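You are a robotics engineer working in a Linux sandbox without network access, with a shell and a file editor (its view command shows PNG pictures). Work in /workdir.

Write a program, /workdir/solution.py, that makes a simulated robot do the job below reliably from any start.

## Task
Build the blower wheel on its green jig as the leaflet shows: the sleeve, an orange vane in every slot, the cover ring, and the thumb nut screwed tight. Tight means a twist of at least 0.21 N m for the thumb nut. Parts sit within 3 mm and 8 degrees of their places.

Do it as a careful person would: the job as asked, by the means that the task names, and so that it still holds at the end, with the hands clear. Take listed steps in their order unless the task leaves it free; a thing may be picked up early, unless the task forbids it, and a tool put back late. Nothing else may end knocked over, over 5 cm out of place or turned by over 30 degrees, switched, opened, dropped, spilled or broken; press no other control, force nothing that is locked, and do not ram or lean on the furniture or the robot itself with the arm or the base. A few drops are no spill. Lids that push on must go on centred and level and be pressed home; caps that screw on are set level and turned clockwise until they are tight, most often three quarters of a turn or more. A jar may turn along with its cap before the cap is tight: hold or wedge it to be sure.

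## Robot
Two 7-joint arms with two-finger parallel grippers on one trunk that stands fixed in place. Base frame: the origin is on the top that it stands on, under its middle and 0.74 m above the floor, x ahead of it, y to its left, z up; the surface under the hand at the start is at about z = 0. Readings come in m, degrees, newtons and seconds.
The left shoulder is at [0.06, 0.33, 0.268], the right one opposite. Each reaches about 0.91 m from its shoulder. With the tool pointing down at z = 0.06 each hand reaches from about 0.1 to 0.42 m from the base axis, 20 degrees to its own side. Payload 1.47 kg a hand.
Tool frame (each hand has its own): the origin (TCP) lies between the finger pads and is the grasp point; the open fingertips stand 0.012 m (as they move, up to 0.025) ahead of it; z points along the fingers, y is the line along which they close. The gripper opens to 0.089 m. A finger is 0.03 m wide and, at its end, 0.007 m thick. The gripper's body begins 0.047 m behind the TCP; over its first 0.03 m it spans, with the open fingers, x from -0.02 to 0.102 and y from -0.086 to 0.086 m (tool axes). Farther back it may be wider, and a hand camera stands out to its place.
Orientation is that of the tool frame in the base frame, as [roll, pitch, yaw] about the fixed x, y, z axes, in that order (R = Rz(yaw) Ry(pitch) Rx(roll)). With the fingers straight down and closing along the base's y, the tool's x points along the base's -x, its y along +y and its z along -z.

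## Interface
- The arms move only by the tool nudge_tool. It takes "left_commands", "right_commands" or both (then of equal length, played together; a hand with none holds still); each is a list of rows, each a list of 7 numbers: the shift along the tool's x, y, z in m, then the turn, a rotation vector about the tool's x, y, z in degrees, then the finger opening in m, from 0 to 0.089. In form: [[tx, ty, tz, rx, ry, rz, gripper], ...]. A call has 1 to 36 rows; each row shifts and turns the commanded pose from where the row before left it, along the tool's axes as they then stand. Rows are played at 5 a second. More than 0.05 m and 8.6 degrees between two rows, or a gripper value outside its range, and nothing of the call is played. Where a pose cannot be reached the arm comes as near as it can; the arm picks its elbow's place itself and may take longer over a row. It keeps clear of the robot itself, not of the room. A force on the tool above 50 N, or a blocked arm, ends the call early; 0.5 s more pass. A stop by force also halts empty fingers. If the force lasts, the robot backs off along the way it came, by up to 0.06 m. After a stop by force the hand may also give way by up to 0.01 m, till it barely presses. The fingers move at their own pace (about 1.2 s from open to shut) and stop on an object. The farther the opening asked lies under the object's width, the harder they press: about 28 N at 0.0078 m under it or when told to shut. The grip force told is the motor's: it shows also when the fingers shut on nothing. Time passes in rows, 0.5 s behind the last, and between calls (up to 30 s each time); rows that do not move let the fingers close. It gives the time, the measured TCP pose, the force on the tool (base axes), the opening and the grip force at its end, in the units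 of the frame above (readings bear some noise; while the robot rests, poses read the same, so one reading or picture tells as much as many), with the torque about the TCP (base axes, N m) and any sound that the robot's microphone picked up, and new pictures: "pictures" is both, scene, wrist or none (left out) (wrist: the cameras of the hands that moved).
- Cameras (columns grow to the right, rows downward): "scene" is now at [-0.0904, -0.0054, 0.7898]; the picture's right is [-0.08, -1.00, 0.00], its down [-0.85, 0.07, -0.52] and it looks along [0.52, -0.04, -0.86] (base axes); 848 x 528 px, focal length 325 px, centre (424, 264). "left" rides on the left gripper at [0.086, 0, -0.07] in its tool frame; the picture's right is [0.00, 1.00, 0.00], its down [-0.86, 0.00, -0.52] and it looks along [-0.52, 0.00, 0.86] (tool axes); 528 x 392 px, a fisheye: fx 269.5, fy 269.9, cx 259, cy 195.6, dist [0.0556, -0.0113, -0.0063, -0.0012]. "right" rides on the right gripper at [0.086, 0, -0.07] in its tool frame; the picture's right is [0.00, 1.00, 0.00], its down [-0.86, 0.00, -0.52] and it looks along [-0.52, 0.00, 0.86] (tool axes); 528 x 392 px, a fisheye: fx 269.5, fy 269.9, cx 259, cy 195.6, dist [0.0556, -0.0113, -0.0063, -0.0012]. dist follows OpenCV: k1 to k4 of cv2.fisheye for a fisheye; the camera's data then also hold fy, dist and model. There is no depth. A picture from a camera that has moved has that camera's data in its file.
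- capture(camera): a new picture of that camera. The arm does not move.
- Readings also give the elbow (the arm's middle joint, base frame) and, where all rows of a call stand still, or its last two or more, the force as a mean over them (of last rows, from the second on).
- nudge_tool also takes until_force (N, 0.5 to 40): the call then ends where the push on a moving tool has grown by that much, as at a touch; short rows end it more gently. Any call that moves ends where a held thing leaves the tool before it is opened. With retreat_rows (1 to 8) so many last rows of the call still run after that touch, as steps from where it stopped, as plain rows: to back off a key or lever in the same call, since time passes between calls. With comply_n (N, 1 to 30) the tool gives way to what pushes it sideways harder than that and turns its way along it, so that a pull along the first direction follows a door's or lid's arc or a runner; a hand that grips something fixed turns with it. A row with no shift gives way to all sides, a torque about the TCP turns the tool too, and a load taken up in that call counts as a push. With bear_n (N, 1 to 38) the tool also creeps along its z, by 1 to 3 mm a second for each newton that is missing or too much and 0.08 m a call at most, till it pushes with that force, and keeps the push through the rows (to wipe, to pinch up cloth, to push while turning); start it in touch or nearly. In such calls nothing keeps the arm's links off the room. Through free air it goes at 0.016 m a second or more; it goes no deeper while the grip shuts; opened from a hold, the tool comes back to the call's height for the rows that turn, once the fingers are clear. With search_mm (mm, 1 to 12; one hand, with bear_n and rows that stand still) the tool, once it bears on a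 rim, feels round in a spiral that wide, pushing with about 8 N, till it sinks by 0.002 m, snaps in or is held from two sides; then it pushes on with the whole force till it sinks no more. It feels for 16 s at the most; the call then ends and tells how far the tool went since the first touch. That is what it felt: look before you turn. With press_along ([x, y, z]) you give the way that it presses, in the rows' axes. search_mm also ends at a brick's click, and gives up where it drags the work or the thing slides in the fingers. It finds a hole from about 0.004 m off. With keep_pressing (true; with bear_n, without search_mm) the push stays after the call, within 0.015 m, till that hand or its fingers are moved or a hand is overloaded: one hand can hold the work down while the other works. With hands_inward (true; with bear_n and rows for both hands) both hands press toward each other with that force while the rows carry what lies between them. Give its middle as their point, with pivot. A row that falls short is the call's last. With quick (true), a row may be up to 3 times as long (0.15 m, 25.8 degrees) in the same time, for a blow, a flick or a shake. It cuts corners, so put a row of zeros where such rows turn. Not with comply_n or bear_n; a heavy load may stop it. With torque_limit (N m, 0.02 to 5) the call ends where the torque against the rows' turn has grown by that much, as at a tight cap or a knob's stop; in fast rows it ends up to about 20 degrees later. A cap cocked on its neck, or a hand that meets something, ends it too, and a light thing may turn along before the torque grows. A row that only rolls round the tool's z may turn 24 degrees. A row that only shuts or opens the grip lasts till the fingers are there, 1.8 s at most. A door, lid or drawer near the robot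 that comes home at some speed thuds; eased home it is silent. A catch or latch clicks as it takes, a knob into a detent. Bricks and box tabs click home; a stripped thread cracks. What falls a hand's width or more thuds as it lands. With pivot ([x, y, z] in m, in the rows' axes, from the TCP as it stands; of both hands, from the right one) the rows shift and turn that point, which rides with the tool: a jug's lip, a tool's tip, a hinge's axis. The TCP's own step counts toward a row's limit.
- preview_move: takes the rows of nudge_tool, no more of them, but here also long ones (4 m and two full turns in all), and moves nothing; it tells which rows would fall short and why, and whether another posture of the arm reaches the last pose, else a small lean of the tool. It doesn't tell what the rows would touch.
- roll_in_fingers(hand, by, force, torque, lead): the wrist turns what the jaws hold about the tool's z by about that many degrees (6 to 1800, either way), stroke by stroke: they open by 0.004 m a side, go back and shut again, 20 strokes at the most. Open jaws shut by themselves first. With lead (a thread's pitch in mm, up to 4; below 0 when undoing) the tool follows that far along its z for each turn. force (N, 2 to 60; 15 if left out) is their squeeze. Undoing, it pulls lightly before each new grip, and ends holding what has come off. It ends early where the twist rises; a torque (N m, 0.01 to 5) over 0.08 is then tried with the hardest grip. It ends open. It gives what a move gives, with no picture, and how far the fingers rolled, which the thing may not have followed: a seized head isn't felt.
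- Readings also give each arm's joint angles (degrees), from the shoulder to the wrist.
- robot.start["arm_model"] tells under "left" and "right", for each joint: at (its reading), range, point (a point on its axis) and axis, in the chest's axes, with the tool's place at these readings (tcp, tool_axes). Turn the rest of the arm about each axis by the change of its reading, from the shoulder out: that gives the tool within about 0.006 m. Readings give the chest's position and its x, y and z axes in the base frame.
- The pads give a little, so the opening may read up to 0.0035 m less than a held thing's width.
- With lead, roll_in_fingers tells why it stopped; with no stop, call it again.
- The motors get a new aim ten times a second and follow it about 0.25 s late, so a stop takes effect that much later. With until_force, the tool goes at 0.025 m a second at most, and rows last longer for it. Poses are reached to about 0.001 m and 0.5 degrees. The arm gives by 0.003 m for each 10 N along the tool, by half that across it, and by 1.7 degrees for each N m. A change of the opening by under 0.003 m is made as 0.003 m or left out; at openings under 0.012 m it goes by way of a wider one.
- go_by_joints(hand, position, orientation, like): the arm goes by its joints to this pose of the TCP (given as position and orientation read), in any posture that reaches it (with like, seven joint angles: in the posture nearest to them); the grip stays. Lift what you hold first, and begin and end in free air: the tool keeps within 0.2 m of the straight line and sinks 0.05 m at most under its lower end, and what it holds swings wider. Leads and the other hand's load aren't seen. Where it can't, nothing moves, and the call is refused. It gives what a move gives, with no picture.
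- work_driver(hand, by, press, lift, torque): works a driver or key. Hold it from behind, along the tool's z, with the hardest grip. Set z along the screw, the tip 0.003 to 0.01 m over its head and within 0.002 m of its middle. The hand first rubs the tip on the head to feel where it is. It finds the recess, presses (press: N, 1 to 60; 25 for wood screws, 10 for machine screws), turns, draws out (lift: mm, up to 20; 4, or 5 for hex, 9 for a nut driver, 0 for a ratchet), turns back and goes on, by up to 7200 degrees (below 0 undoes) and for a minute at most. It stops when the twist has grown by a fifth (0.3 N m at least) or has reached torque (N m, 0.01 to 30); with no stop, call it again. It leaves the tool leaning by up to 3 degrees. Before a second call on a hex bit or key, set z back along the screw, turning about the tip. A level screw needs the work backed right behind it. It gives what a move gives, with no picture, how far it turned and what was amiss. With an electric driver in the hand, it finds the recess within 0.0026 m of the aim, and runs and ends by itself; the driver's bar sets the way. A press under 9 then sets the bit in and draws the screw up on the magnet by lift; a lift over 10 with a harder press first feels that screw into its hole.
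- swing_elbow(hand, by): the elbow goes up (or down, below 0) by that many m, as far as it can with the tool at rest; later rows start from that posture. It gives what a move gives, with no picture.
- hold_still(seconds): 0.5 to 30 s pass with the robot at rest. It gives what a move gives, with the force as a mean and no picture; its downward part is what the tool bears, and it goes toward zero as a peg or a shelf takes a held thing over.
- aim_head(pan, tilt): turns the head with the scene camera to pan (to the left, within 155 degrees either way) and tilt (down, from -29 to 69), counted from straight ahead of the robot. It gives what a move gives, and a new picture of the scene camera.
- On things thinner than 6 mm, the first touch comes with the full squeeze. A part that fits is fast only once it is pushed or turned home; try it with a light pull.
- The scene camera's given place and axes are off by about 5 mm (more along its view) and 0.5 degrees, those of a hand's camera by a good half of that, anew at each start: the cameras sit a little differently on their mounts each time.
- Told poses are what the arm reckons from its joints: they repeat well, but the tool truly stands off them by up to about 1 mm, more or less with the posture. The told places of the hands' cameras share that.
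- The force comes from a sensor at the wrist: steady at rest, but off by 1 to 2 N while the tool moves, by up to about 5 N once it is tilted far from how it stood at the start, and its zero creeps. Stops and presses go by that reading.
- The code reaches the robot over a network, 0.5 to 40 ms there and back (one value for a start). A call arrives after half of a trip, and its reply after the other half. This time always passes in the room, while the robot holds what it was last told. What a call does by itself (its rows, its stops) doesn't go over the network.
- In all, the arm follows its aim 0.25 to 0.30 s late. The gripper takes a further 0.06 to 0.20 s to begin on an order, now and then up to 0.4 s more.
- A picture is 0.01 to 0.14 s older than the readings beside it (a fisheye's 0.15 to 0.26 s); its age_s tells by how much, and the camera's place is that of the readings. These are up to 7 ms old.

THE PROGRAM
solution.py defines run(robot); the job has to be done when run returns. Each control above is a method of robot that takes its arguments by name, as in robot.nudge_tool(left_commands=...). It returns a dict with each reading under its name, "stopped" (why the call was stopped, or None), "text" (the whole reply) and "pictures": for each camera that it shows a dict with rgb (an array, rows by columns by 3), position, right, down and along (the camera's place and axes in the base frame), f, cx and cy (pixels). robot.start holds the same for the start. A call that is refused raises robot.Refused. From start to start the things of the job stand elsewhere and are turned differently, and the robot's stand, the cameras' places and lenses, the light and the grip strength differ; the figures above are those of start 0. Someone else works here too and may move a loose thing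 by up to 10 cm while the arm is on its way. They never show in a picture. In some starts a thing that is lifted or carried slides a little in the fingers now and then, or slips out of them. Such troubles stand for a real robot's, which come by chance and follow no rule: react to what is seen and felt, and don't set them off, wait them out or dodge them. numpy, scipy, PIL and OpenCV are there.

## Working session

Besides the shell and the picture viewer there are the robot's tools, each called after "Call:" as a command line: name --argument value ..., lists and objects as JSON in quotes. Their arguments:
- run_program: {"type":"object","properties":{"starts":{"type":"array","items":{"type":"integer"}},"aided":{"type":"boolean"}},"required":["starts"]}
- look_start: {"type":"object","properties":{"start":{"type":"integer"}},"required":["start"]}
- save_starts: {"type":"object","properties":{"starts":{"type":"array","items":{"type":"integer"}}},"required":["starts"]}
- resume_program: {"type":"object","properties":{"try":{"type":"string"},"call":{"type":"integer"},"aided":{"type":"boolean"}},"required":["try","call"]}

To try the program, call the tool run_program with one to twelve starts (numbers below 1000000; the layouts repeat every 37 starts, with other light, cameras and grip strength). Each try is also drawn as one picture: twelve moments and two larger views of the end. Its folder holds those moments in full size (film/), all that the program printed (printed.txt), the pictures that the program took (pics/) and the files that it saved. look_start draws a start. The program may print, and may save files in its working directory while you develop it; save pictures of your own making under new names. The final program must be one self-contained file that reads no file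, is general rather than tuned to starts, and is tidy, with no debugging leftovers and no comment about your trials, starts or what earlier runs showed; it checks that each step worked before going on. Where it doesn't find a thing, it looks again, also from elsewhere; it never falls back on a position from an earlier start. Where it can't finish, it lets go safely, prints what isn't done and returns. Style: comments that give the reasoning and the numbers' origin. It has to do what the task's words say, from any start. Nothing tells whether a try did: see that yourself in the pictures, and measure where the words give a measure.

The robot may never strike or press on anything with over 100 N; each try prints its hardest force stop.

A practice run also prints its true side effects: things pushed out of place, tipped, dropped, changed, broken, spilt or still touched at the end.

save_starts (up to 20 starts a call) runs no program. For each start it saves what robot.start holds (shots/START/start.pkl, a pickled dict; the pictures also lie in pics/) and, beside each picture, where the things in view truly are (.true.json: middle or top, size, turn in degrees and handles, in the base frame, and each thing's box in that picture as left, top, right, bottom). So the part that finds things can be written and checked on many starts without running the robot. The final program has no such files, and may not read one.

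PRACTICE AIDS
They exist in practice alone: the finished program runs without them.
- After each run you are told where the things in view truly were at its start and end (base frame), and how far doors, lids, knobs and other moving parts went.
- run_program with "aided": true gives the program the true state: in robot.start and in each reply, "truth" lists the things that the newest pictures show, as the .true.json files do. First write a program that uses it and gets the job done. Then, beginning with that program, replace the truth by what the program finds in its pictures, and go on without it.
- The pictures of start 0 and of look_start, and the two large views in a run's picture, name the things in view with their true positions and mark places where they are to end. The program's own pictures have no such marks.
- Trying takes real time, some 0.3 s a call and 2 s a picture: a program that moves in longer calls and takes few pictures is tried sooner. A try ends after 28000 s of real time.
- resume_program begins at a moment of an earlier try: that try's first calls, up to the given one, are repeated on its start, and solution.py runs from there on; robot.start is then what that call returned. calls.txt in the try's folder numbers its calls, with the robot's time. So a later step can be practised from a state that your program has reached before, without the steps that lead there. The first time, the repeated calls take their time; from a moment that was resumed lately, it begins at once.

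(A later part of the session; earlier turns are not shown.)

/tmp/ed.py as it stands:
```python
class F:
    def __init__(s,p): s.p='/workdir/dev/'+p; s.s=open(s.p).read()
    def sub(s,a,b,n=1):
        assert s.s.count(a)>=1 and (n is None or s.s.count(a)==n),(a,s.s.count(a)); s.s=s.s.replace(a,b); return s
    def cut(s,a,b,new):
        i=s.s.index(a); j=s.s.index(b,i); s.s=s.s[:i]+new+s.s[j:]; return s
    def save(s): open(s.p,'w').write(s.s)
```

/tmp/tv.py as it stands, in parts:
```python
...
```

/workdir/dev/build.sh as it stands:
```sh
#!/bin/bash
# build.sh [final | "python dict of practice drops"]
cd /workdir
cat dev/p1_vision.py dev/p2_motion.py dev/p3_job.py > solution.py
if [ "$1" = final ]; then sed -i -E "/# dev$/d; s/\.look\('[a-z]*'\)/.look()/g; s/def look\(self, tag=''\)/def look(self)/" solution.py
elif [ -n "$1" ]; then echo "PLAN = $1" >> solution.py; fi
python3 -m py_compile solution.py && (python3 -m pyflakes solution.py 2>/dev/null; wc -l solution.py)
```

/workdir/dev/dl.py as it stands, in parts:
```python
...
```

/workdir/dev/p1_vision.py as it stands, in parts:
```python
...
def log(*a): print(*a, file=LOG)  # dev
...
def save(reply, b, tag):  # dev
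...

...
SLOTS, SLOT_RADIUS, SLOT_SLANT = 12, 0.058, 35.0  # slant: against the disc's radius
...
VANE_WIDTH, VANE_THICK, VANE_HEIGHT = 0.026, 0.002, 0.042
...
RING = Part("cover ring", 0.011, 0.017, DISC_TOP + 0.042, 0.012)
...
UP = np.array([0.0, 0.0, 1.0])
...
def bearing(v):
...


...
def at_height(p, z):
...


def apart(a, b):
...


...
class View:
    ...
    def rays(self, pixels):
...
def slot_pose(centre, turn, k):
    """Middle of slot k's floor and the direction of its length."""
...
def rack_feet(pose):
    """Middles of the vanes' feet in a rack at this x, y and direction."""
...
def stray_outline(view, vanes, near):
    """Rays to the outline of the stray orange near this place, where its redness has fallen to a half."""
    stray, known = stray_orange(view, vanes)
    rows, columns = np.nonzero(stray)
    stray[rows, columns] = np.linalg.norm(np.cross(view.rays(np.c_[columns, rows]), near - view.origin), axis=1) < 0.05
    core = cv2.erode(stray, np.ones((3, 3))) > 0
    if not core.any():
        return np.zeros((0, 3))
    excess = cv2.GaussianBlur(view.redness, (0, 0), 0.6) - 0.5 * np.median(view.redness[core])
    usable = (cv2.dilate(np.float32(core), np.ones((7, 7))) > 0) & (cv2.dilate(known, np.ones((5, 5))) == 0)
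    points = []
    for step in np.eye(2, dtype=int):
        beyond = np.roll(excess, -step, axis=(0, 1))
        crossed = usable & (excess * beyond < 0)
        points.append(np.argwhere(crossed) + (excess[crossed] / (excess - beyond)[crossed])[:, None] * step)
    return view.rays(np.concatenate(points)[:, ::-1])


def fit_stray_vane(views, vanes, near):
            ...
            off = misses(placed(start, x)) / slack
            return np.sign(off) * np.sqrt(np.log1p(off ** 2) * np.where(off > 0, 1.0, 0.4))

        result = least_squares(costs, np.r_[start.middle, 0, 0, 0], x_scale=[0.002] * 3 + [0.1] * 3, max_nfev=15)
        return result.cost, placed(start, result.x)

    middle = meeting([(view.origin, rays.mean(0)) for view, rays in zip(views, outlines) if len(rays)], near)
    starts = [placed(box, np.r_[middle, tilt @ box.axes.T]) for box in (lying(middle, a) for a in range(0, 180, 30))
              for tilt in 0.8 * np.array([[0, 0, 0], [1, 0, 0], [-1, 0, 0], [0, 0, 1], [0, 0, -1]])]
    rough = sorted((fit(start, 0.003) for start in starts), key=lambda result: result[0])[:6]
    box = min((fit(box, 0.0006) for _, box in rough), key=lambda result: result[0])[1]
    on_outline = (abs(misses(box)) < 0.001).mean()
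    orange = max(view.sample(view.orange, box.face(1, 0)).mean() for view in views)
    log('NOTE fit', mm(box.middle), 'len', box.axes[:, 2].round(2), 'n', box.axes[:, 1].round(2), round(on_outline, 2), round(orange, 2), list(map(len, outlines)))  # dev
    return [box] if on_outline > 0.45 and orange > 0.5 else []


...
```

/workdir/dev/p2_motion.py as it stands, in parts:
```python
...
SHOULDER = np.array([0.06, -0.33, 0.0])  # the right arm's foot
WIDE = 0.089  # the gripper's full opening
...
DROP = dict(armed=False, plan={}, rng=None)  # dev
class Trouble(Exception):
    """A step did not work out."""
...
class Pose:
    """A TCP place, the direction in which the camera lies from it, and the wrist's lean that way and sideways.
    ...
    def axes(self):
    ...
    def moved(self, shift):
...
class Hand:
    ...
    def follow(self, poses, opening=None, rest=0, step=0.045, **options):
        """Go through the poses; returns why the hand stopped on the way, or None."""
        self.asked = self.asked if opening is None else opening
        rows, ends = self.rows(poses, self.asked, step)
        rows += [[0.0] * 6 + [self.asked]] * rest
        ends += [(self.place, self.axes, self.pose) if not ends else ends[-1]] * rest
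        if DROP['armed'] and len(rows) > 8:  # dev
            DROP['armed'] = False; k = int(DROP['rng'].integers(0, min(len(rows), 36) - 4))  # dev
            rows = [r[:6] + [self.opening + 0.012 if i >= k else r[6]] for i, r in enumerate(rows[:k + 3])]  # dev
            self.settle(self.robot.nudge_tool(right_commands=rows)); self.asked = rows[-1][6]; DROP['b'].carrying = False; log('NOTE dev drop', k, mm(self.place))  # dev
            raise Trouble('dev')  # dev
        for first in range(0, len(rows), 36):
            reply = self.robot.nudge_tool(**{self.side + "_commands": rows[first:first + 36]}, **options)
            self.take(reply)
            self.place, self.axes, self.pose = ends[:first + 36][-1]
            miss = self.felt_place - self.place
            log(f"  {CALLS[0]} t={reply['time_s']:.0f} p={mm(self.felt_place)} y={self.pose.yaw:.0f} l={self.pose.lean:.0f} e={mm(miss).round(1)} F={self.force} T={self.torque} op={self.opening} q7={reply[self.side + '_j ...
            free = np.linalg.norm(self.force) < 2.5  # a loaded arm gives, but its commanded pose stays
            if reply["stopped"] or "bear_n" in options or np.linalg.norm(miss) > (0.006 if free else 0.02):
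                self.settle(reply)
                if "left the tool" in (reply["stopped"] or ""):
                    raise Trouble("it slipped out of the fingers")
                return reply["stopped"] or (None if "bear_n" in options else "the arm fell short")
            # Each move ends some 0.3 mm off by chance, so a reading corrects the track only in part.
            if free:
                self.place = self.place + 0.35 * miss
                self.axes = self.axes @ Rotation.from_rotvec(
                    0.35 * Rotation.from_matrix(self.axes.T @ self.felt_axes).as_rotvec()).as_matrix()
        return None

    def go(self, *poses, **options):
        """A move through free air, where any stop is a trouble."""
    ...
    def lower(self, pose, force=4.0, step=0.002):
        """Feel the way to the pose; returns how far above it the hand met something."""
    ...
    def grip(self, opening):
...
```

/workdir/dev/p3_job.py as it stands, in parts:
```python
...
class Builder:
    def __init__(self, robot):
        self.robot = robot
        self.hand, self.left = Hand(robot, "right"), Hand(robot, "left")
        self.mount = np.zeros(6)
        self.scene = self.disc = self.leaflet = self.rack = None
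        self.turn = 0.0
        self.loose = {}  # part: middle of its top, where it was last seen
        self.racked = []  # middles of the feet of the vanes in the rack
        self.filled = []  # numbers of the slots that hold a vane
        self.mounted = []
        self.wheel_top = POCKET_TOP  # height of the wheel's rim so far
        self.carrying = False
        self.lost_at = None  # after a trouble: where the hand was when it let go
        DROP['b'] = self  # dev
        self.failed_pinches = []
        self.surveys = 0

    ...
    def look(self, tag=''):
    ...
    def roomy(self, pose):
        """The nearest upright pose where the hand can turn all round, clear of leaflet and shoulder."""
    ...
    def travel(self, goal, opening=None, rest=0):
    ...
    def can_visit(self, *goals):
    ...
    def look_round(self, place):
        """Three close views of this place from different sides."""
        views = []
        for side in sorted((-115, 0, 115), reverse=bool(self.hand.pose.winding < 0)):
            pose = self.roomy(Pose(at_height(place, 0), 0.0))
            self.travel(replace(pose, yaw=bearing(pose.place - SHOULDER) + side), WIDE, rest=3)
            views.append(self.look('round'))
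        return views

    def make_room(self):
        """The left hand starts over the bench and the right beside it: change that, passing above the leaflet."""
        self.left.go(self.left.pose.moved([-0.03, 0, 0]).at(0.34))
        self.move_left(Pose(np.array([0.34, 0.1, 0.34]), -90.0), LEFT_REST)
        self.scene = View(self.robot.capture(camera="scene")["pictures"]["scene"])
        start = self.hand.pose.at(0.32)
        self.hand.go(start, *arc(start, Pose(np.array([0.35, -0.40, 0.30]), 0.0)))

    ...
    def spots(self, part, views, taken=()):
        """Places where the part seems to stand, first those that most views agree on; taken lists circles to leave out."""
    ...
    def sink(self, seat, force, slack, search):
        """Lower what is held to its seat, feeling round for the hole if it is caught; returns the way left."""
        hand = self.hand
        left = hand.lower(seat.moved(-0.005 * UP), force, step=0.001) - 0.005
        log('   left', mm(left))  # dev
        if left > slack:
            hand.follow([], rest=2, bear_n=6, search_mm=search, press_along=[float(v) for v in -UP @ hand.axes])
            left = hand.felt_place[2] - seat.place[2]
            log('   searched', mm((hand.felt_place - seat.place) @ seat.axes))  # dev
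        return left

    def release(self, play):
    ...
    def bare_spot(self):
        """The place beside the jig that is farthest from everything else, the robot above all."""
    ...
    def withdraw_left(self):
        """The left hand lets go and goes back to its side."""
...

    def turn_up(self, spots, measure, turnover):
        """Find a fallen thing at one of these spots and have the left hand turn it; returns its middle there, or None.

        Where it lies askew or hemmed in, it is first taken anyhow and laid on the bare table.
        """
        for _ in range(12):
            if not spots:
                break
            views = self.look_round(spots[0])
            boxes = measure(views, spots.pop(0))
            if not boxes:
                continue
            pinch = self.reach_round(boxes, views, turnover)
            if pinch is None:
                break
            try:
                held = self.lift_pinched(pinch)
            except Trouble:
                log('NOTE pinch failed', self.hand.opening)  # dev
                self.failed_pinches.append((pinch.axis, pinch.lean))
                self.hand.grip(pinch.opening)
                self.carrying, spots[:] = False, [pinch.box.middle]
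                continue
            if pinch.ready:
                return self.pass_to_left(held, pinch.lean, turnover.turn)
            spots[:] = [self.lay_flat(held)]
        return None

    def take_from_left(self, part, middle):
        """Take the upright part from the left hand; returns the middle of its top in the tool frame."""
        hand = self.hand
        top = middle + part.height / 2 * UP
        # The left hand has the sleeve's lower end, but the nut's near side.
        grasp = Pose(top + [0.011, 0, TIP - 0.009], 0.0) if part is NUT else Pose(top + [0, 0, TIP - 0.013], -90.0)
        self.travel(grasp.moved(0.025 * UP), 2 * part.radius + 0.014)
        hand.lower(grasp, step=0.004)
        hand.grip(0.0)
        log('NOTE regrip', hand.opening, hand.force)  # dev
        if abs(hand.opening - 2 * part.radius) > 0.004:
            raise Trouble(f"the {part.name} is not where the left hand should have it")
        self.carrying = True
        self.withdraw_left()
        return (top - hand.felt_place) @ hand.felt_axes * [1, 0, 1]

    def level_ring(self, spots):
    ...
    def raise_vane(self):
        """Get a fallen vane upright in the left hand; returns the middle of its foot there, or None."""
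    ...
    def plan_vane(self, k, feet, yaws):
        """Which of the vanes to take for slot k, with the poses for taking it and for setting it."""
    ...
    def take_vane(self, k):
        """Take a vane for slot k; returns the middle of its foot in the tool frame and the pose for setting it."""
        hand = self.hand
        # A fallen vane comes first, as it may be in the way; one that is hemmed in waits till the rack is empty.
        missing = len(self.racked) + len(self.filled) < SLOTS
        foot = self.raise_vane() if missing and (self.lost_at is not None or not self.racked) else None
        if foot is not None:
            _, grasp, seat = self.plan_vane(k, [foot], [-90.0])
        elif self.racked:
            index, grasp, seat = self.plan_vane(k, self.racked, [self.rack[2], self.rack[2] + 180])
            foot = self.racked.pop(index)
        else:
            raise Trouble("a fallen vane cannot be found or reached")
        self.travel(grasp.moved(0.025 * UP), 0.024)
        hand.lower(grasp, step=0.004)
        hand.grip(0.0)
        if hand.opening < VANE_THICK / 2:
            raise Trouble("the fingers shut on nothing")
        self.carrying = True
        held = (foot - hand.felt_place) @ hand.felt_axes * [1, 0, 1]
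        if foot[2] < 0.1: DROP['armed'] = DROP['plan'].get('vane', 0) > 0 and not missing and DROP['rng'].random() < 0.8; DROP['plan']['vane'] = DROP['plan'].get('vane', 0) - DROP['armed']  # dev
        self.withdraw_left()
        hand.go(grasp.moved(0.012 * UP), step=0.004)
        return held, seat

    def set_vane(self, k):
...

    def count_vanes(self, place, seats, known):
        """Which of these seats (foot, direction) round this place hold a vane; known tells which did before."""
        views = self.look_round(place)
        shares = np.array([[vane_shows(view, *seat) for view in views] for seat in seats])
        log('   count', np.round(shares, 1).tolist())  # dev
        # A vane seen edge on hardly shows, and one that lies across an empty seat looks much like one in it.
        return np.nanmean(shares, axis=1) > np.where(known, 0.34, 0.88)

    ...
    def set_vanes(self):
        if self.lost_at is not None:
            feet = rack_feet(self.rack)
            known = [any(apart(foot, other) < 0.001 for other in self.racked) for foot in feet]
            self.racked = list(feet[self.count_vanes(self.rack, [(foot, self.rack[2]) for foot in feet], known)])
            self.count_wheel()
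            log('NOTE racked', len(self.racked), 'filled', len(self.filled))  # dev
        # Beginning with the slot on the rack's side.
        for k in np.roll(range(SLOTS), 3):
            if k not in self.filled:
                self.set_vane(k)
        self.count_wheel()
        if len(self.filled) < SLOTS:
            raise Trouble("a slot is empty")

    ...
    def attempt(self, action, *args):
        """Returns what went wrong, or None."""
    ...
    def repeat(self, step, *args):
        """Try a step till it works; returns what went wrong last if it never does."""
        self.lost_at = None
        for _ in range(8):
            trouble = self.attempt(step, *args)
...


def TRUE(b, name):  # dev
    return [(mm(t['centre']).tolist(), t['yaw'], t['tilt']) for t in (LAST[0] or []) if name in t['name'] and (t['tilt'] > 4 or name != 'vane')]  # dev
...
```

```bash
cd /workdir && python3 - <<'E'
import sys; sys.path.insert(0,'/tmp')
from ed import F
f=F('p1_vision.py')
f.cut('''    rows, columns = np.nonzero(stray)
    stray[rows, columns] = np.linalg''','''    if not core.any():''','''    rows, columns = np.nonzero(stray)
    off = np.linalg.norm(np.cross(view.rays(np.c_[columns, rows]), near - view.origin), axis=1)
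    # Only patches that reach close to the place count: the leaflet shows orange vanes too.
    patches = cv2.connectedComponents(np.uint8(stray))[1][rows, columns]
    stray[rows, columns] = np.isin(patches, patches[off < 0.02]) & (off < 0.05)
    core = cv2.erode(stray, np.ones((2, 2))) > 0
''')
f.sub('''              for tilt in 0.8 * np.array([[0, 0, 0], [1, 0, 0], [-1, 0, 0], [0, 0, 1], [0, 0, -1]])]''',
'''              for tilt in np.pi / 4 * np.array([[0, 0, 0], [1, 0, 0], [-1, 0, 0], [2, 0, 0], [0, 0, 1], [0, 0, -1], [0, 0, 2]])]''')
f.save()
E
dev/build.sh; python3 /tmp/tv.py | sed -E 's/ +/ /g; s/array//g; s/np.float..//g'
```

```text
1744 solution.py
[ 0.2 0.4 0.4 0.5 0.5 0.5 0.7 0.7 0.7 0.7 0.7 0.7 0.8 0.8 0.8 0.8 0.9 0.9 0.9 0.9 1. 1. 1. 1. 1.2 1.3 1.3 1.3 1.5 1.5 1.8 1.9 2.2 2.3 3.1 3.3 3.4 4.5 4.6
 34.2 35. 99. 99. 99. 99. ]
029_start24:304 [ 449. -361. 13.] tilt 90 e=3.3 (([0.13, 0.99, 0.03]), (0.95), (0.94), [150, 65, 169])
029_start24:319 [189. -78. 13.] tilt 90 e=3.1 (([ 0.45, 0.89, -0.01]), (0.99), (0.86), [136, 131, 136])
029_start24:334 [189. -79. 13.] tilt 90 e=3.4 (([ 0.45, 0.89, -0.01]), (1.0), (0.89), [135, 132, 136])
030_start24:384 [ 289. -249. 38.] tilt 90 e=4.5 (([-0.18, -0.98, -0.02]), (0.76), (0.8), [58, 132, 132])
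030_start24:602 [ 279. -246. 38.] tilt 90 e=4.6 (([ 0.15, 0.99, -0.06]), (0.87), (0.86), [94, 95, 169])
033_start32:419 [ 225. -204. 46.] tilt 180 e=99.0 
036_start27:279 [ 454. -251. 13.] tilt 90 e=2.3 (([ 0.1 , -0.99, -0. ]), (0.99), (0.95), [150, 103, 151])
036_start34:321 [ 323. -184. 46.] tilt 65 e=99.0 (([-0.1 , -0. , 0.99]), (0.32), (0.86), [209, 41, 202])
036_start34:347 [ 326. -181. 44.] tilt 73 e=35.0 (([-0.02, -0.01, 1. ]), (0.81), (0.97), [182, 239, 228])
036_start34:359 [ 326. -181. 44.] tilt 73 e=34.2 (([-0.03, 0.01, 1. ]), (0.84), (0.97), [239, 197, 185])
036_start36:487 [ 246. -225. 46.] tilt 180 e=99.0 
036_start36:523 [ 246. -225. 46.] tilt 180 e=99.0 
```

```bash
cd /workdir && python3 - <<'E'
import sys; sys.path.insert(0,'/tmp')
from ed import F
f=F('p2_motion.py')
f.sub('''            miss = self.felt_place - self.place
''','''            miss = self.felt_place - self.place
            askew = Rotation.from_matrix(self.axes.T @ self.felt_axes).as_rotvec()
            if np.linalg.norm(askew) > 0.03 and not reply['stopped'] or (np.linalg.norm(miss) > 0.02 and not reply['stopped']): log('NOTE askew', np.degrees(askew).round(1), reply['text'][:260].replace('\\n', ' '))  # dev
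''')
f.sub('''            if reply["stopped"] or "bear_n" in options or np.linalg.norm(miss) > (0.006 if free else 0.02):
''','''            short = np.linalg.norm(miss) > (0.006 if free else 0.02) or np.degrees(np.linalg.norm(askew)) > 6
            if reply["stopped"] or "bear_n" in options or short:
''')
f.sub('''                self.axes = self.axes @ Rotation.from_rotvec(
                    0.35 * Rotation.from_matrix(self.axes.T @ self.felt_axes).as_rotvec()).as_matrix()
''','''                self.axes = self.axes @ Rotation.from_rotvec(0.35 * askew).as_matrix()
''')
f.save()
f=F('p3_job.py')
f.cut('''        """Three close views of this place from different sides."""''','    def make_room','''        """Three close views of this place from different sides; from nearer the jig where the arm cannot get over it."""
        views = []
        for side in sorted((-115, 0, 115), reverse=bool(self.hand.pose.winding < 0)):
            for share in (0.0, 0.25, 0.5, 1.0):
                pose = self.roomy(Pose(at_height(place + share * (self.disc - place), 0), 0.0))
                pose = replace(pose, yaw=bearing(pose.place - SHOULDER) + side)
                if share == 1.0 or self.can_visit(pose, self.roomy(Pose(self.disc, 0.0))):
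                    break
            self.travel(pose, WIDE, rest=3)
            views.append(self.look('round'))
        return views

''')
f.sub('''            if pinch is None:
                break
            try:''','''            if pinch is None:
                if not self.clear_round(boxes[0].middle):
                    break
                spots[:] = [boxes[0].middle]
                continue
            try:''')
f.sub('''    def turn_up(self, spots''','''    def clear_round(self, place):
        """Put the two vanes of the wheel that stand nearest to this place back in the rack; tells whether there were any."""
        near = sorted((apart(slot_pose(self.disc, self.turn, k)[0], place), k) for k in self.filled)
        near = [k for distance, k in near[:2] if distance < 0.07 and RING not in self.mounted]
        for k in near:
            self.rack_vane(k, place)
        return bool(near)

    def turn_up(self, spots''')
f.sub('''        missing = len(self.racked) + len(self.filled) < SLOTS
        foot = self.raise_vane() if missing and (self.lost_at is not None or not self.racked) else None
''','''        missing, rack_empty = len(self.racked) + len(self.filled) < SLOTS, not self.racked
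        foot = self.raise_vane() if missing and (self.lost_at is not None or rack_empty) else None
''')
f.sub("        elif self.racked:\n","        elif not rack_empty:\n")
f.sub('''    def count_vanes(self''','''    def rack_vane(self, k, away):
        """Put the vane from slot k back in the rack, far from this place."""
        hand = self.hand
        log('NOTE clearing', k)  # dev
        feet = [foot for foot in rack_feet(self.rack) if not self.is_racked(foot)]
        feet = sorted(feet, key=lambda foot: apart(foot, away))[-2:]
        index, pocket, slot = self.plan_vane(k, feet, [self.rack[2], self.rack[2] + 180])
        self.travel(slot.moved(0.025 * UP), 0.014)
        hand.lower(slot, step=0.004)
        hand.grip(0.0)
        self.filled.remove(k)
        if hand.opening < VANE_THICK / 2:
            raise Trouble("the fingers shut on nothing")
        self.carrying = True
        hand.go(slot.moved(0.012 * UP), step=0.004)
        self.travel(pocket.moved(0.014 * UP), rest=2)
        if self.sink(pocket, 6, 0.002, 3) > 0.004:
            raise Trouble("a vane does not go back into the rack")
        self.release(0.0105)
        self.racked.append(feet[index])

    def is_racked(self, foot):
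        return any(apart(foot, other) < 0.001 for other in self.racked)

    def count_vanes(self''')
f.sub("            known = [any(apart(foot, other) < 0.001 for other in self.racked) for foot in feet]\n","            known = [self.is_racked(foot) for foot in feet]\n")
f.sub('''        # Beginning with the slot on the rack's side.
        for k in np.roll(range(SLOTS), 3):
            if k not in self.filled:
                self.set_vane(k)
''','''        while len(self.filled) < SLOTS:
            # Beginning with the slot on the rack's side.
            self.set_vane(next(k for k in np.roll(range(SLOTS), 3) if k not in self.filled))
''')
f.sub('''        hand = self.hand
        if self.carrying and hand.opening > VANE_THICK / 2:
            self.withdraw_left()
            spot = self.bare_spot()
''','''        hand = self.hand
        if self.carrying or self.lost_at is None:
            self.lost_at = hand.place
        if self.carrying and hand.opening > VANE_THICK / 2:
            self.withdraw_left()
            self.lost_at = spot = self.bare_spot()
''')
f.sub('''            self.withdraw_left()
        self.lost_at = hand.place
''','''            self.withdraw_left()
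''')
f.cut('''        """Try a step till it works;''','def TRUE(','''        """Try a step till it works, or fails eight times without getting further; returns what went wrong then."""
        self.lost_at, failures, furthest = None, 0, 0
        while failures < 8:
            trouble = self.attempt(step, *args)
            if not trouble:
                break
            for _ in range(3):
                if not self.attempt(self.let_go):
                    break
            failures = 1 if len(self.filled) > furthest else failures + 1
            furthest = max(furthest, len(self.filled))
        return trouble


''')
f.sub("after a trouble: where the hand was when it let go","after a trouble: where what was carried left the hand")
f.save()
f=F('p2_motion.py')
f.sub("DROP['b'].carrying = False; ","DROP['b'].carrying = False; DROP['b'].lost_at = self.place; ")
f.save()
E
grep -n "DROP\['armed'\] = DROP\['plan'\].get('vane'" dev/p3_job.py | cut -c1-260; sed -i "s/DROP\['rng'\].random() < 0.8/DROP['rng'].random() < 0.45/" dev/p3_job.py; dev/build.sh "{'vane':5}"
```

```text
769:        if foot[2] < 0.1: DROP['armed'] = DROP['plan'].get('vane', 0) > 0 and not missing and DROP['rng'].random() < 0.8; DROP['plan']['vane'] = DROP['plan'].get('vane', 0) - DROP['armed']  # dev
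1788 solution.py
```

Call:
run_program --starts '[7,10,12,13,27,28,35,4,5,1]' --aided true

```text
start 7: the program ran to its end; ended at 919 s after 395 calls; force stops 0; side effects: none; picture: runs/037_start7/film.png
truly, at the start (base frame, m): orange vane middle [0.184, -0.213, 0.027], turned 0.0 degrees; orange vane middle [0.184, -0.251, 0.027], turned 0.0 degrees; orange vane middle [0.184, -0.289, 0.027], turned 0.0 degrees; orange vane middle [0.184, -0.327, 0.027], turned 0.0 degrees; orange vane middle [0.24, -0.213, 0.027], turned 0.0 degrees; orange vane middle [0.24, -0.251, 0.027], turned 0.0 degrees; orange vane middle [0.24, -0.289, 0.027], turned 0.0 degrees; orange vane middle [0.24, -0.327, 0.027], turned 0.0 degrees; orange vane middle [0.296, -0.213, 0.027], turned 0.0 degrees; orange vane middle [0.296, -0.251, 0.027], turned 0.0 degrees; orange vane middle [0.296, -0.289, 0.027], turned 0.0 degrees; orange vane middle [0.296, -0.327, 0.027], turned 0.0 degrees; spacer sleeve middle [0.112, -0.189, 0.021], turned 175.0 degrees; cover ring middle [0.29, 0.129, 0.009], turned 47.0 degrees; thumb nut middle [0.289, -0.394, 0.007], turned -160.0 degrees; leaflet middle [0.517, -0.081, 0.133], turned -90.0 degrees
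truly, at the end (base frame, m): orange vane middle [0.175, -0.045, 0.046], turned 4.0 degrees; orange vane middle [0.226, -0.017, 0.046], turned 124.0 degrees; orange vane middle [0.174, -0.103, 0.046], turned 64.0 degrees; orange vane middle [0.167, -0.075, 0.046], turned 34.0 degrees; orange vane middle [0.275, -0.105, 0.046], turned 4.0 degrees; orange vane middle [0.253, -0.126, 0.046], turned -26.0 degrees; orange vane middle [0.224, -0.133, 0.046], turned 124.0 degrees; orange vane middle [0.195, -0.125, 0.046], turned 94.0 degrees; orange vane middle [0.197, -0.024, 0.046], turned 154.0 degrees; orange vane middle [0.255, -0.025, 0.046], turned 94.0 degrees; orange vane middle [0.276, -0.047, 0.046], turned 64.0 degrees; orange vane middle [0.283, -0.076, 0.046], turned 34.0 degrees; spacer sleeve middle [0.226, -0.075, 0.046], turned 168.0 degrees; cover ring middle [0.225, -0.076, 0.075], turned 29.0 degrees; thumb nut middle [0.225, -0.075, 0.091], turned -108.0 degrees; wheel disc middle [0.225, -0.075, 0.053], turned -91.0 degrees
Trouble: dev.
Trouble: the thumb nut is no longer where it was seen.
The wheel is built and the thumb nut is tight.

start 10: the program ran to its end; ended at 1216 s after 514 calls; force stops 0; side effects: none; picture: runs/037_start10/film.png
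truly, at the start (base frame, m): orange vane middle [0.234, -0.363, 0.027], turned 0.0 degrees; orange vane middle [0.234, -0.401, 0.027], turned 0.0 degrees; orange vane middle [0.234, -0.439, 0.027], turned 0.0 degrees; orange vane middle [0.234, -0.477, 0.027], turned 0.0 degrees; orange vane middle [0.29, -0.363, 0.027], turned 0.0 degrees; orange vane middle [0.29, -0.401, 0.027], turned 0.0 degrees; orange vane middle [0.29, -0.439, 0.027], turned 0.0 degrees; orange vane middle [0.29, -0.477, 0.027], turned 0.0 degrees; orange vane middle [0.346, -0.363, 0.027], turned 0.0 degrees; orange vane middle [0.346, -0.401, 0.027], turned 0.0 degrees; orange vane middle [0.346, -0.439, 0.027], turned 0.0 degrees; orange vane middle [0.346, -0.477, 0.027], turned 0.0 degrees; spacer sleeve middle [0.428, -0.393, 0.021], turned 72.0 degrees; cover ring middle [0.349, -0.023, 0.009], turned -64.0 degrees; thumb nut middle [0.41, -0.171, 0.007], turned -112.0 degrees; leaflet middle [0.566, -0.188, 0.133], turned -91.0 degrees
truly, at the end (base frame, m): orange vane middle [0.306, -0.175, 0.046], turned 93.0 degrees; orange vane middle [0.273, -0.283, 0.046], turned -57.0 degrees; orange vane middle [0.303, -0.276, 0.046], turned 153.0 degrees; orange vane middle [0.325, -0.256, 0.046], turned 3.0 degrees; orange vane middle [0.245, -0.275, 0.046], turned -87.0 degrees; orange vane middle [0.326, -0.198, 0.046], turned 64.0 degrees; orange vane middle [0.248, -0.174, 0.046], turned -27.0 degrees; orange vane middle [0.277, -0.167, 0.046], turned 123.0 degrees; orange vane middle [0.226, -0.194, 0.046], turned 3.0 degrees; orange vane middle [0.217, -0.223, 0.046], turned 33.0 degrees; orange vane middle [0.224, -0.252, 0.046], turned 63.0 degrees; spacer sleeve middle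 [0.275, -0.225, 0.046], turned -178.0 degrees; cover ring middle [0.275, -0.225, 0.075], turned -92.0 degrees; thumb nut middle [0.275, -0.225, 0.091], turned -159.0 degrees; wheel disc middle [0.275, -0.225, 0.053], turned -92.0 degrees; leaflet middle [0.566, -0.188, 0.133], turned -91.0 degrees
Trouble: dev.
Trouble: dev.
Trouble: it slipped out of the fingers.
The wheel is built and the thumb nut is tight.

start 12: the program ran to its end; ended at 6264 s after 2358 calls; force stops 0; side effects: none; picture: runs/037_start12/film.png
truly, at the start (base frame, m): orange vane middle [0.234, -0.313, 0.027], turned 0.0 degrees; orange vane middle [0.234, -0.351, 0.027], turned 0.0 degrees; orange vane middle [0.234, -0.389, 0.027], turned 0.0 degrees; orange vane middle [0.234, -0.427, 0.027], turned 0.0 degrees; orange vane middle [0.29, -0.313, 0.027], turned 0.0 degrees; orange vane middle [0.29, -0.351, 0.027], turned 0.0 degrees; orange vane middle [0.29, -0.389, 0.027], turned 0.0 degrees; orange vane middle [0.29, -0.427, 0.027], turned 0.0 degrees; orange vane middle [0.346, -0.313, 0.027], turned 0.0 degrees; orange vane middle [0.346, -0.351, 0.027], turned 0.0 degrees; orange vane middle [0.346, -0.389, 0.027], turned 0.0 degrees; orange vane middle [0.346, -0.427, 0.027], turned 0.0 degrees; spacer sleeve middle [0.404, -0.075, 0.021], turned 59.0 degrees; cover ring middle [0.306, 0.057, 0.009], turned 85.0 degrees; thumb nut middle [0.423, -0.327, 0.007], turned 117.0 degrees; leaflet middle [0.577, -0.185, 0.133], turned -88.0 degrees
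truly, at the end (base frame, m): orange vane middle [0.305, -0.125, 0.046], turned 94.0 degrees; orange vane middle [0.277, -0.117, 0.046], turned 124.0 degrees; orange vane middle [0.274, -0.233, 0.046], turned -56.0 degrees; orange vane middle [0.373, -0.058, 0.001], turned 41.0 degrees; orange vane middle [0.303, -0.225, 0.046], turned -26.0 degrees; orange vane middle [0.325, -0.205, 0.046], turned 4.0 degrees; orange vane middle [0.333, -0.176, 0.046], turned 34.0 degrees; orange vane middle [0.326, -0.147, 0.046], turned 64.0 degrees; orange vane middle [0.247, -0.124, 0.046], turned -26.0 degrees; orange vane middle [0.226, -0.145, 0.046], turned 4.0 degrees; orange vane middle [0.217, -0.174, 0.046], turned 34.0 degrees; orange vane middle [0.224, -0.203, 0.046], turned 65.0 degrees; spacer sleeve middle [0.275, -0.175, 0.046], turned 58.0 degrees; cover ring middle [0.306, 0.057, 0.009], turned 85.0 degrees; thumb nut middle [0.423, -0.327, 0.007], turned 117.0 degrees; wheel disc middle [0.275, -0.175, 0.053], turned -91.0 degrees
Trouble: dev.
Trouble: a fallen vane cannot be found or reached.
Trouble: a fallen vane cannot be found or reached.
Trouble: a fallen vane cannot be found or reached.
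Trouble: a fallen vane cannot be found or reached.
Trouble: a fallen vane cannot be found or reached.
Trouble: a fallen vane cannot be found or reached.
Trouble: a fallen vane cannot be found or reached.
Trouble: a fallen vane cannot be found or reached.
Given up because a fallen vane cannot be found or reached. Not done: setting the vanes, setting the cover ring, turning its spokes as shown, screwing the thumb nut tight.

start 13: the program ran to its end; ended at 1516 s after 649 calls; force stops 0; side effects: none; picture: runs/037_start13/film.png
truly, at the start (base frame, m): orange vane middle [0.184, -0.263, 0.027], turned 0.0 degrees; orange vane middle [0.184, -0.301, 0.027], turned 0.0 degrees; orange vane middle [0.184, -0.339, 0.027], turned 0.0 degrees; orange vane middle [0.184, -0.377, 0.027], turned 0.0 degrees; orange vane middle [0.24, -0.263, 0.027], turned 0.0 degrees; orange vane middle [0.24, -0.301, 0.027], turned 0.0 degrees; orange vane middle [0.24, -0.339, 0.027], turned 0.0 degrees; orange vane middle [0.24, -0.377, 0.027], turned 0.0 degrees; orange vane middle [0.296, -0.263, 0.027], turned 0.0 degrees; orange vane middle [0.296, -0.301, 0.027], turned 0.0 degrees; orange vane middle [0.296, -0.339, 0.027], turned 0.0 degrees; orange vane middle [0.296, -0.377, 0.027], turned 0.0 degrees; spacer sleeve middle [0.336, -0.218, 0.021], turned 1.0 degrees; cover ring middle [0.269, 0.096, 0.009], turned 105.0 degrees; thumb nut middle [0.28, -0.442, 0.007], turned -106.0 degrees; leaflet middle [0.514, -0.134, 0.133], turned -94.0 degrees
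truly, at the end (base frame, m): orange vane middle [0.196, -0.175, 0.046], turned 95.0 degrees; orange vane middle [0.167, -0.125, 0.046], turned 35.0 degrees; orange vane middle [0.175, -0.096, 0.046], turned 5.0 degrees; orange vane middle [0.175, -0.154, 0.046], turned 65.0 degrees; orange vane middle [0.283, -0.125, 0.046], turned -145.0 degrees; orange vane middle [0.254, -0.175, 0.046], turned 155.0 degrees; orange vane middle [0.225, -0.183, 0.046], turned 125.0 degrees; orange vane middle [0.275, -0.154, 0.046], turned 5.0 degrees; orange vane middle [0.196, -0.075, 0.046], turned -24.0 degrees; orange vane middle [0.254, -0.075, 0.046], turned 95.0 degrees; orange vane middle [0.275, -0.096, 0.046], turned 65.0 degrees; orange vane middle [0.225, -0.067, 0.046], turned -55.0 degrees; spacer sleeve middle [0.225, -0.125, 0.046], turned 7.0 degrees; cover ring middle [0.225, -0.125, 0.075], turned 149.0 degrees; thumb nut middle [0.225, -0.125, 0.091], turned 26.0 degrees; wheel disc middle [0.225, -0.125, 0.053], turned -90.0 degrees
Trouble: dev.
Trouble: dev.
Trouble: dev.
Trouble: dev.
Trouble: dev.
Trouble: the cover ring is no longer where it was seen.
The wheel is built and the thumb nut is tight.

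start 27: the program ran to its end; ended at 2873 s after 1285 calls; force stops 0; side effects: none; picture: runs/037_start27/film.png
truly, at the start (base frame, m): orange vane middle [0.234, -0.313, 0.027], turned 0.0 degrees; orange vane middle [0.234, -0.351, 0.027], turned 0.0 degrees; orange vane middle [0.234, -0.389, 0.027], turned 0.0 degrees; orange vane middle [0.234, -0.427, 0.027], turned 0.0 degrees; orange vane middle [0.29, -0.313, 0.027], turned 0.0 degrees; orange vane middle [0.29, -0.351, 0.027], turned 0.0 degrees; orange vane middle [0.29, -0.389, 0.027], turned 0.0 degrees; orange vane middle [0.29, -0.427, 0.027], turned 0.0 degrees; orange vane middle [0.346, -0.313, 0.027], turned 0.0 degrees; orange vane middle [0.346, -0.351, 0.027], turned 0.0 degrees; orange vane middle [0.346, -0.389, 0.027], turned 0.0 degrees; orange vane middle [0.346, -0.427, 0.027], turned 0.0 degrees; spacer sleeve middle [0.164, -0.279, 0.021], turned -73.0 degrees; cover ring middle [0.342, 0.062, 0.009], turned -77.0 degrees; thumb nut middle [0.413, -0.442, 0.007], turned 122.0 degrees; leaflet middle [0.573, -0.175, 0.133], turned -89.0 degrees
truly, at the end (base frame, m): orange vane middle [0.396, -0.264, 0.001], turned 101.0 degrees; orange vane middle [0.304, -0.125, 0.046], turned 95.0 degrees; orange vane middle [0.235, -0.427, 0.027], turned 180.0 degrees; orange vane middle [0.333, -0.175, 0.046], turned 35.0 degrees; orange vane middle [0.179, -0.275, 0.001], turned 72.0 degrees; orange vane middle [0.323, -0.268, 0.001], turned 125.0 degrees; orange vane middle [0.325, -0.204, 0.046], turned -175.0 degrees; orange vane middle [0.326, -0.146, 0.046], turned 65.0 degrees; orange vane middle [0.275, -0.117, 0.046], turned 125.0 degrees;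 orange vane middle [0.246, -0.125, 0.046], turned -25.0 degrees; orange vane middle [0.225, -0.146, 0.046], turned 5.0 degrees; orange vane middle [0.217, -0.175, 0.046], turned 35.0 degrees; spacer sleeve middle [0.275, -0.175, 0.046], turned -32.0 degrees; cover ring middle [0.342, 0.062, 0.009], turned -77.0 degrees; thumb nut middle [0.413, -0.442, 0.007], turned 122.0 degrees; wheel disc middle [0.275, -0.175, 0.053], turned -90.0 degrees
Trouble: dev.
Trouble: it slipped out of the fingers.
Trouble: a vane does not go back into the rack.
Trouble: a vane does not go back into the rack.
Trouble: a vane does not go back into the rack.
Trouble: a vane does not go back into the rack.
Trouble: a move was cut short (the arm fell short).
Trouble: a vane does not go back into the rack.
Trouble: a vane does not go back into the rack.
Trouble: it slipped out of the fingers.
Trouble: a vane does not go back into the rack.
Trouble: it slipped out of the fingers.
Given up because it slipped out of the fingers. Not done: setting the vanes, setting the cover ring, turning its spokes as shown, screwing the thumb nut tight.

start 28: the program ran to its end; ended at 1684 s after 715 calls; force stops 0; side effects: none; picture: runs/037_start28/film.png
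truly, at the start (base frame, m): orange vane middle [0.184, -0.313, 0.027], turned 0.0 degrees; orange vane middle [0.184, -0.351, 0.027], turned 0.0 degrees; orange vane middle [0.184, -0.389, 0.027], turned 0.0 degrees; orange vane middle [0.184, -0.427, 0.027], turned 0.0 degrees; orange vane middle [0.24, -0.313, 0.027], turned 0.0 degrees; orange vane middle [0.24, -0.351, 0.027], turned 0.0 degrees; orange vane middle [0.24, -0.389, 0.027], turned 0.0 degrees; orange vane middle [0.24, -0.427, 0.027], turned 0.0 degrees; orange vane middle [0.296, -0.313, 0.027], turned 0.0 degrees; orange vane middle [0.296, -0.351, 0.027], turned 0.0 degrees; orange vane middle [0.296, -0.389, 0.027], turned 0.0 degrees; orange vane middle [0.296, -0.427, 0.027], turned 0.0 degrees; spacer sleeve middle [0.121, -0.011, 0.021], turned -94.0 degrees; cover ring middle [0.296, 0.039, 0.009], turned 155.0 degrees; thumb nut middle [0.296, -0.483, 0.007], turned -56.0 degrees; leaflet middle [0.522, -0.197, 0.133], turned -92.0 degrees
truly, at the end (base frame, m): orange vane middle [0.167, -0.176, 0.046], turned 36.0 degrees; orange vane middle [0.175, -0.205, 0.046], turned 66.0 degrees; orange vane middle [0.197, -0.225, 0.046], turned 96.0 degrees; orange vane middle [0.175, -0.147, 0.046], turned 6.0 degrees; orange vane middle [0.226, -0.233, 0.046], turned 126.0 degrees; orange vane middle [0.255, -0.224, 0.046], turned -24.0 degrees; orange vane middle [0.276, -0.203, 0.046], turned 6.0 degrees; orange vane middle [0.283, -0.174, 0.046], turned 36.0 degrees; orange vane middle [0.275, -0.145, 0.046], turned 66.0 degrees; orange vane middle [0.253, -0.124, 0.046], turned 96.0 degrees; orange vane middle [0.224, -0.117, 0.046], turned 126.0 degrees; orange vane middle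 [0.195, -0.125, 0.046], turned -24.0 degrees; spacer sleeve middle [0.225, -0.175, 0.046], turned -96.0 degrees; cover ring middle [0.225, -0.175, 0.075], turned 151.0 degrees; thumb nut middle [0.225, -0.175, 0.091], turned 67.0 degrees; wheel disc middle [0.225, -0.175, 0.053], turned -89.0 degrees
Trouble: dev.
Trouble: dev.
Trouble: it slipped out of the fingers.
Trouble: dev.
Trouble: dev.
Trouble: dev.
The wheel is built and the thumb nut is tight.

start 35: the program ran to its end; ended at 2496 s after 1220 calls; force stops 0; side effects: none; picture: runs/037_start35/film.png
truly, at the start (base frame, m): orange vane middle [0.234, -0.313, 0.027], turned 0.0 degrees; orange vane middle [0.234, -0.351, 0.027], turned 0.0 degrees; orange vane middle [0.234, -0.389, 0.027], turned 0.0 degrees; orange vane middle [0.234, -0.427, 0.027], turned 0.0 degrees; orange vane middle [0.29, -0.313, 0.027], turned 0.0 degrees; orange vane middle [0.29, -0.351, 0.027], turned 0.0 degrees; orange vane middle [0.29, -0.389, 0.027], turned 0.0 degrees; orange vane middle [0.29, -0.427, 0.027], turned 0.0 degrees; orange vane middle [0.346, -0.313, 0.027], turned 0.0 degrees; orange vane middle [0.346, -0.351, 0.027], turned 0.0 degrees; orange vane middle [0.346, -0.389, 0.027], turned 0.0 degrees; orange vane middle [0.346, -0.427, 0.027], turned 0.0 degrees; spacer sleeve middle [0.429, -0.265, 0.021], turned 7.0 degrees; cover ring middle [0.32, 0.013, 0.009], turned 93.0 degrees; thumb nut middle [0.138, -0.129, 0.007], turned 131.0 degrees; leaflet middle [0.563, -0.199, 0.133], turned -90.0 degrees
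truly, at the end (base frame, m): orange vane middle [0.325, -0.146, 0.046], turned 64.0 degrees; orange vane middle [0.304, -0.125, 0.046], turned 94.0 degrees; orange vane middle [0.274, -0.233, 0.046], turned 125.0 degrees; orange vane middle [0.44, -0.326, 0.001], turned 82.0 degrees; orange vane middle [0.303, -0.225, 0.046], turned -26.0 degrees; orange vane middle [0.325, -0.205, 0.046], turned 4.0 degrees; orange vane middle [0.224, -0.204, 0.046], turned -115.0 degrees; orange vane middle [0.333, -0.176, 0.046], turned 35.0 degrees; orange vane middle [0.275, -0.117, 0.046], turned 125.0 degrees; orange vane middle [0.246, -0.124, 0.046], turned -25.0 degrees; orange vane middle [0.224, -0.146, 0.046], turned 5.0 degrees; orange vane middle [0.217, -0.175, 0.046], turned 35.0 degrees; spacer sleeve middle [0.275, -0.175, 0.046], turned -32.0 degrees; cover ring middle [0.32, 0.013, 0.009], turned 93.0 degrees; thumb nut middle [0.138, -0.129, 0.007], turned 131.0 degrees; leaflet middle [0.563, -0.199, 0.133], turned -90.0 degrees
Trouble: dev.
Trouble: dev.
Trouble: it slipped out of the fingers.
Trouble: it slipped out of the fingers.
Trouble: a move was cut short (the arm fell short).
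Trouble: a fallen vane cannot be found or reached.
Trouble: a fallen vane cannot be found or reached.
Trouble: a fallen vane cannot be found or reached.
Trouble: a fallen vane cannot be found or reached.
Trouble: a fallen vane cannot be found or reached.
Trouble: a fallen vane cannot be found or reached.
Trouble: it slipped out of the fingers.
Trouble: it slipped out of the fingers.
Trouble: a fallen vane cannot be found or reached.
Trouble: a fallen vane cannot be found or reached.
Trouble: a fallen vane cannot be found or reached.
Trouble: a fallen vane cannot be found or reached.
Trouble: a fallen vane cannot be found or reached.
Given up because a fallen vane cannot be found or reached. Not done: setting the vanes, setting the cover ring, turning its spokes as shown, screwing the thumb nut tight.

start 4: the program ran to its end; ended at 985 s after 385 calls; force stops 0; side effects: none; picture: runs/037_start4/film.png
truly, at the start (base frame, m): orange vane middle [0.234, -0.313, 0.027], turned 0.0 degrees; orange vane middle [0.234, -0.351, 0.027], turned 0.0 degrees; orange vane middle [0.234, -0.389, 0.027], turned 0.0 degrees; orange vane middle [0.234, -0.427, 0.027], turned 0.0 degrees; orange vane middle [0.29, -0.313, 0.027], turned 0.0 degrees; orange vane middle [0.29, -0.351, 0.027], turned 0.0 degrees; orange vane middle [0.29, -0.389, 0.027], turned 0.0 degrees; orange vane middle [0.29, -0.427, 0.027], turned 0.0 degrees; orange vane middle [0.346, -0.313, 0.027], turned 0.0 degrees; orange vane middle [0.346, -0.351, 0.027], turned 0.0 degrees; orange vane middle [0.346, -0.389, 0.027], turned 0.0 degrees; orange vane middle [0.346, -0.427, 0.027], turned 0.0 degrees; spacer sleeve middle [0.125, -0.127, 0.021], turned -48.0 degrees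; cover ring middle [0.26, 0.029, 0.009], turned -79.0 degrees; thumb nut middle [0.486, -0.347, 0.007], turned 107.0 degrees; leaflet middle [0.505, -0.074, 0.133], turned -85.0 degrees
truly, at the end (base frame, m): orange vane middle [0.306, -0.126, 0.046], turned 93.0 degrees; orange vane middle [0.277, -0.117, 0.046], turned 123.0 degrees; orange vane middle [0.274, -0.233, 0.046], turned -57.0 degrees; orange vane middle [0.302, -0.226, 0.046], turned -27.0 degrees; orange vane middle [0.324, -0.206, 0.046], turned 3.0 degrees; orange vane middle [0.244, -0.224, 0.046], turned 93.0 degrees; orange vane middle [0.333, -0.177, 0.046], turned 34.0 degrees; orange vane middle [0.326, -0.148, 0.046], turned 63.0 degrees; orange vane middle [0.248, -0.124, 0.046], turned -27.0 degrees; orange vane middle [0.225, -0.145, 0.046], turned 3.0 degrees; orange vane middle [0.217, -0.173, 0.046], turned 33.0 degrees; orange vane middle [0.224, -0.202, 0.046], turned 63.0 degrees; spacer sleeve middle [0.275, -0.176, 0.046], turned -82.0 degrees; cover ring middle [0.275, -0.176, 0.075], turned -92.0 degrees; thumb nut middle [0.275, -0.175, 0.091], turned -121.0 degrees; wheel disc middle [0.275, -0.175, 0.053], turned -92.0 degrees
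Trouble: dev.
The wheel is built and the thumb nut is tight.

start 5: the program ran to its end; ended at 1162 s after 850 calls; force stops 1, the hardest at 50 N; side effects: none; picture: runs/037_start5/film.png
truly, at the start (base frame, m): orange vane middle [0.184, -0.263, 0.027], turned 0.0 degrees; orange vane middle [0.184, -0.301, 0.027], turned 0.0 degrees; orange vane middle [0.184, -0.339, 0.027], turned 0.0 degrees; orange vane middle [0.184, -0.377, 0.027], turned 0.0 degrees; orange vane middle [0.24, -0.263, 0.027], turned 0.0 degrees; orange vane middle [0.24, -0.301, 0.027], turned 0.0 degrees; orange vane middle [0.24, -0.339, 0.027], turned 0.0 degrees; orange vane middle [0.24, -0.377, 0.027], turned 0.0 degrees; orange vane middle [0.296, -0.263, 0.027], turned 0.0 degrees; orange vane middle [0.296, -0.301, 0.027], turned 0.0 degrees; orange vane middle [0.296, -0.339, 0.027], turned 0.0 degrees; orange vane middle [0.296, -0.377, 0.027], turned 0.0 degrees; spacer sleeve middle [0.064, -0.196, 0.021], turned 136.0 degrees; cover ring middle [0.29, 0.072, 0.009], turned -81.0 degrees; thumb nut middle [0.354, -0.123, 0.007], turned -58.0 degrees; leaflet middle [0.519, -0.125, 0.133], turned -90.0 degrees
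truly, at the end (base frame, m): orange vane middle [0.167, -0.124, 0.046], turned 35.0 degrees; orange vane middle [0.196, -0.074, 0.046], turned -26.0 degrees; orange vane middle [0.164, -0.359, 0.007], turned -87.0 degrees; orange vane middle [0.175, -0.095, 0.046], turned 5.0 degrees; orange vane middle [0.275, -0.154, 0.046], turned 5.0 degrees; orange vane middle [0.225, -0.183, 0.046], turned 124.0 degrees; orange vane middle [0.175, -0.153, 0.046], turned -115.0 degrees; orange vane middle [0.253, -0.175, 0.046], turned -26.0 degrees; orange vane middle [0.226, -0.067, 0.046], turned 125.0 degrees; orange vane middle [0.275, -0.097, 0.046], turned 65.0 degrees; orange vane middle [0.283, -0.125, 0.046], turned 35.0 degrees; orange vane middle [0.255, -0.074, 0.046], turned 95.0 degrees; spacer sleeve middle [0.225, -0.125, 0.046], turned 100.0 degrees; cover ring middle [0.29, 0.072, 0.009], turned -81.0 degrees; thumb nut middle [0.354, -0.123, 0.007], turned -58.0 degrees; hanger spine middle [0.335, -0.55, 0.015], turned 0.0 degrees
Trouble: dev.
Trouble: a move was cut short (stopped in row 4 (right hand): the force on the tool passed its limit at 50 N (the readings are from after the stop); the commanded pose is now the measured one).
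Trouble: a fallen vane cannot be found or reached.
Trouble: a fallen vane cannot be found or reached.
Trouble: a fallen vane cannot be found or reached.
Trouble: a fallen vane cannot be found or reached.
Trouble: a fallen vane cannot be found or reached.
Trouble: a fallen vane cannot be found or reached.
Trouble: a fallen vane cannot be found or reached.
Trouble: a fallen vane cannot be found or reached.
Given up because a fallen vane cannot be found or reached. Not done: setting the vanes, setting the cover ring, turning its spokes as shown, screwing the thumb nut tight.

start 1: the program ran to its end; ended at 1540 s after 637 calls; force stops 0; side effects: none; picture: runs/037_start1/film.png
truly, at the start (base frame, m): orange vane middle [0.234, -0.363, 0.027], turned 0.0 degrees; orange vane middle [0.234, -0.401, 0.027], turned 0.0 degrees; orange vane middle [0.234, -0.439, 0.027], turned 0.0 degrees; orange vane middle [0.234, -0.477, 0.027], turned 0.0 degrees; orange vane middle [0.29, -0.363, 0.027], turned 0.0 degrees; orange vane middle [0.29, -0.401, 0.027], turned 0.0 degrees; orange vane middle [0.29, -0.439, 0.027], turned 0.0 degrees; orange vane middle [0.29, -0.477, 0.027], turned 0.0 degrees; orange vane middle [0.346, -0.363, 0.027], turned 0.0 degrees; orange vane middle [0.346, -0.401, 0.027], turned 0.0 degrees; orange vane middle [0.346, -0.439, 0.027], turned 0.0 degrees; orange vane middle [0.346, -0.477, 0.027], turned 0.0 degrees; spacer sleeve middle [0.393, -0.149, 0.021], turned 23.0 degrees; cover ring middle [0.333, -0.003, 0.009], turned -174.0 degrees; thumb nut middle [0.124, -0.433, 0.007], turned -49.0 degrees; leaflet middle [0.571, -0.246, 0.133], turned -93.0 degrees
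truly, at the end (base frame, m): orange vane middle [0.274, -0.167, 0.046], turned 126.0 degrees; orange vane middle [0.277, -0.283, 0.046], turned -53.0 degrees; orange vane middle [0.305, -0.274, 0.046], turned -23.0 degrees; orange vane middle [0.325, -0.195, 0.046], turned 67.0 degrees; orange vane middle [0.326, -0.253, 0.046], turned 7.0 degrees; orange vane middle [0.333, -0.223, 0.046], turned 37.0 degrees; orange vane middle [0.303, -0.174, 0.046], turned 97.0 degrees; orange vane middle [0.247, -0.276, 0.046], turned -84.0 degrees; orange vane middle [0.224, -0.198, 0.046], turned 7.0 degrees; orange vane middle [0.245, -0.176, 0.046], turned -23.0 degrees; orange vane middle [0.217, -0.227, 0.046], turned 37.0 degrees; orange vane middle [0.226, -0.256, 0.046], turned 67.0 degrees; spacer sleeve middle [0.275, -0.225, 0.046], turned 20.0 degrees; cover ring middle [0.275, -0.225, 0.075], turned 151.0 degrees; thumb nut middle [0.275, -0.225, 0.091], turned 26.0 degrees; wheel disc middle [0.275, -0.225, 0.053], turned -88.0 degrees
Trouble: dev.
Trouble: dev.
Trouble: dev.
The wheel is built and the thumb nut is tight.
```

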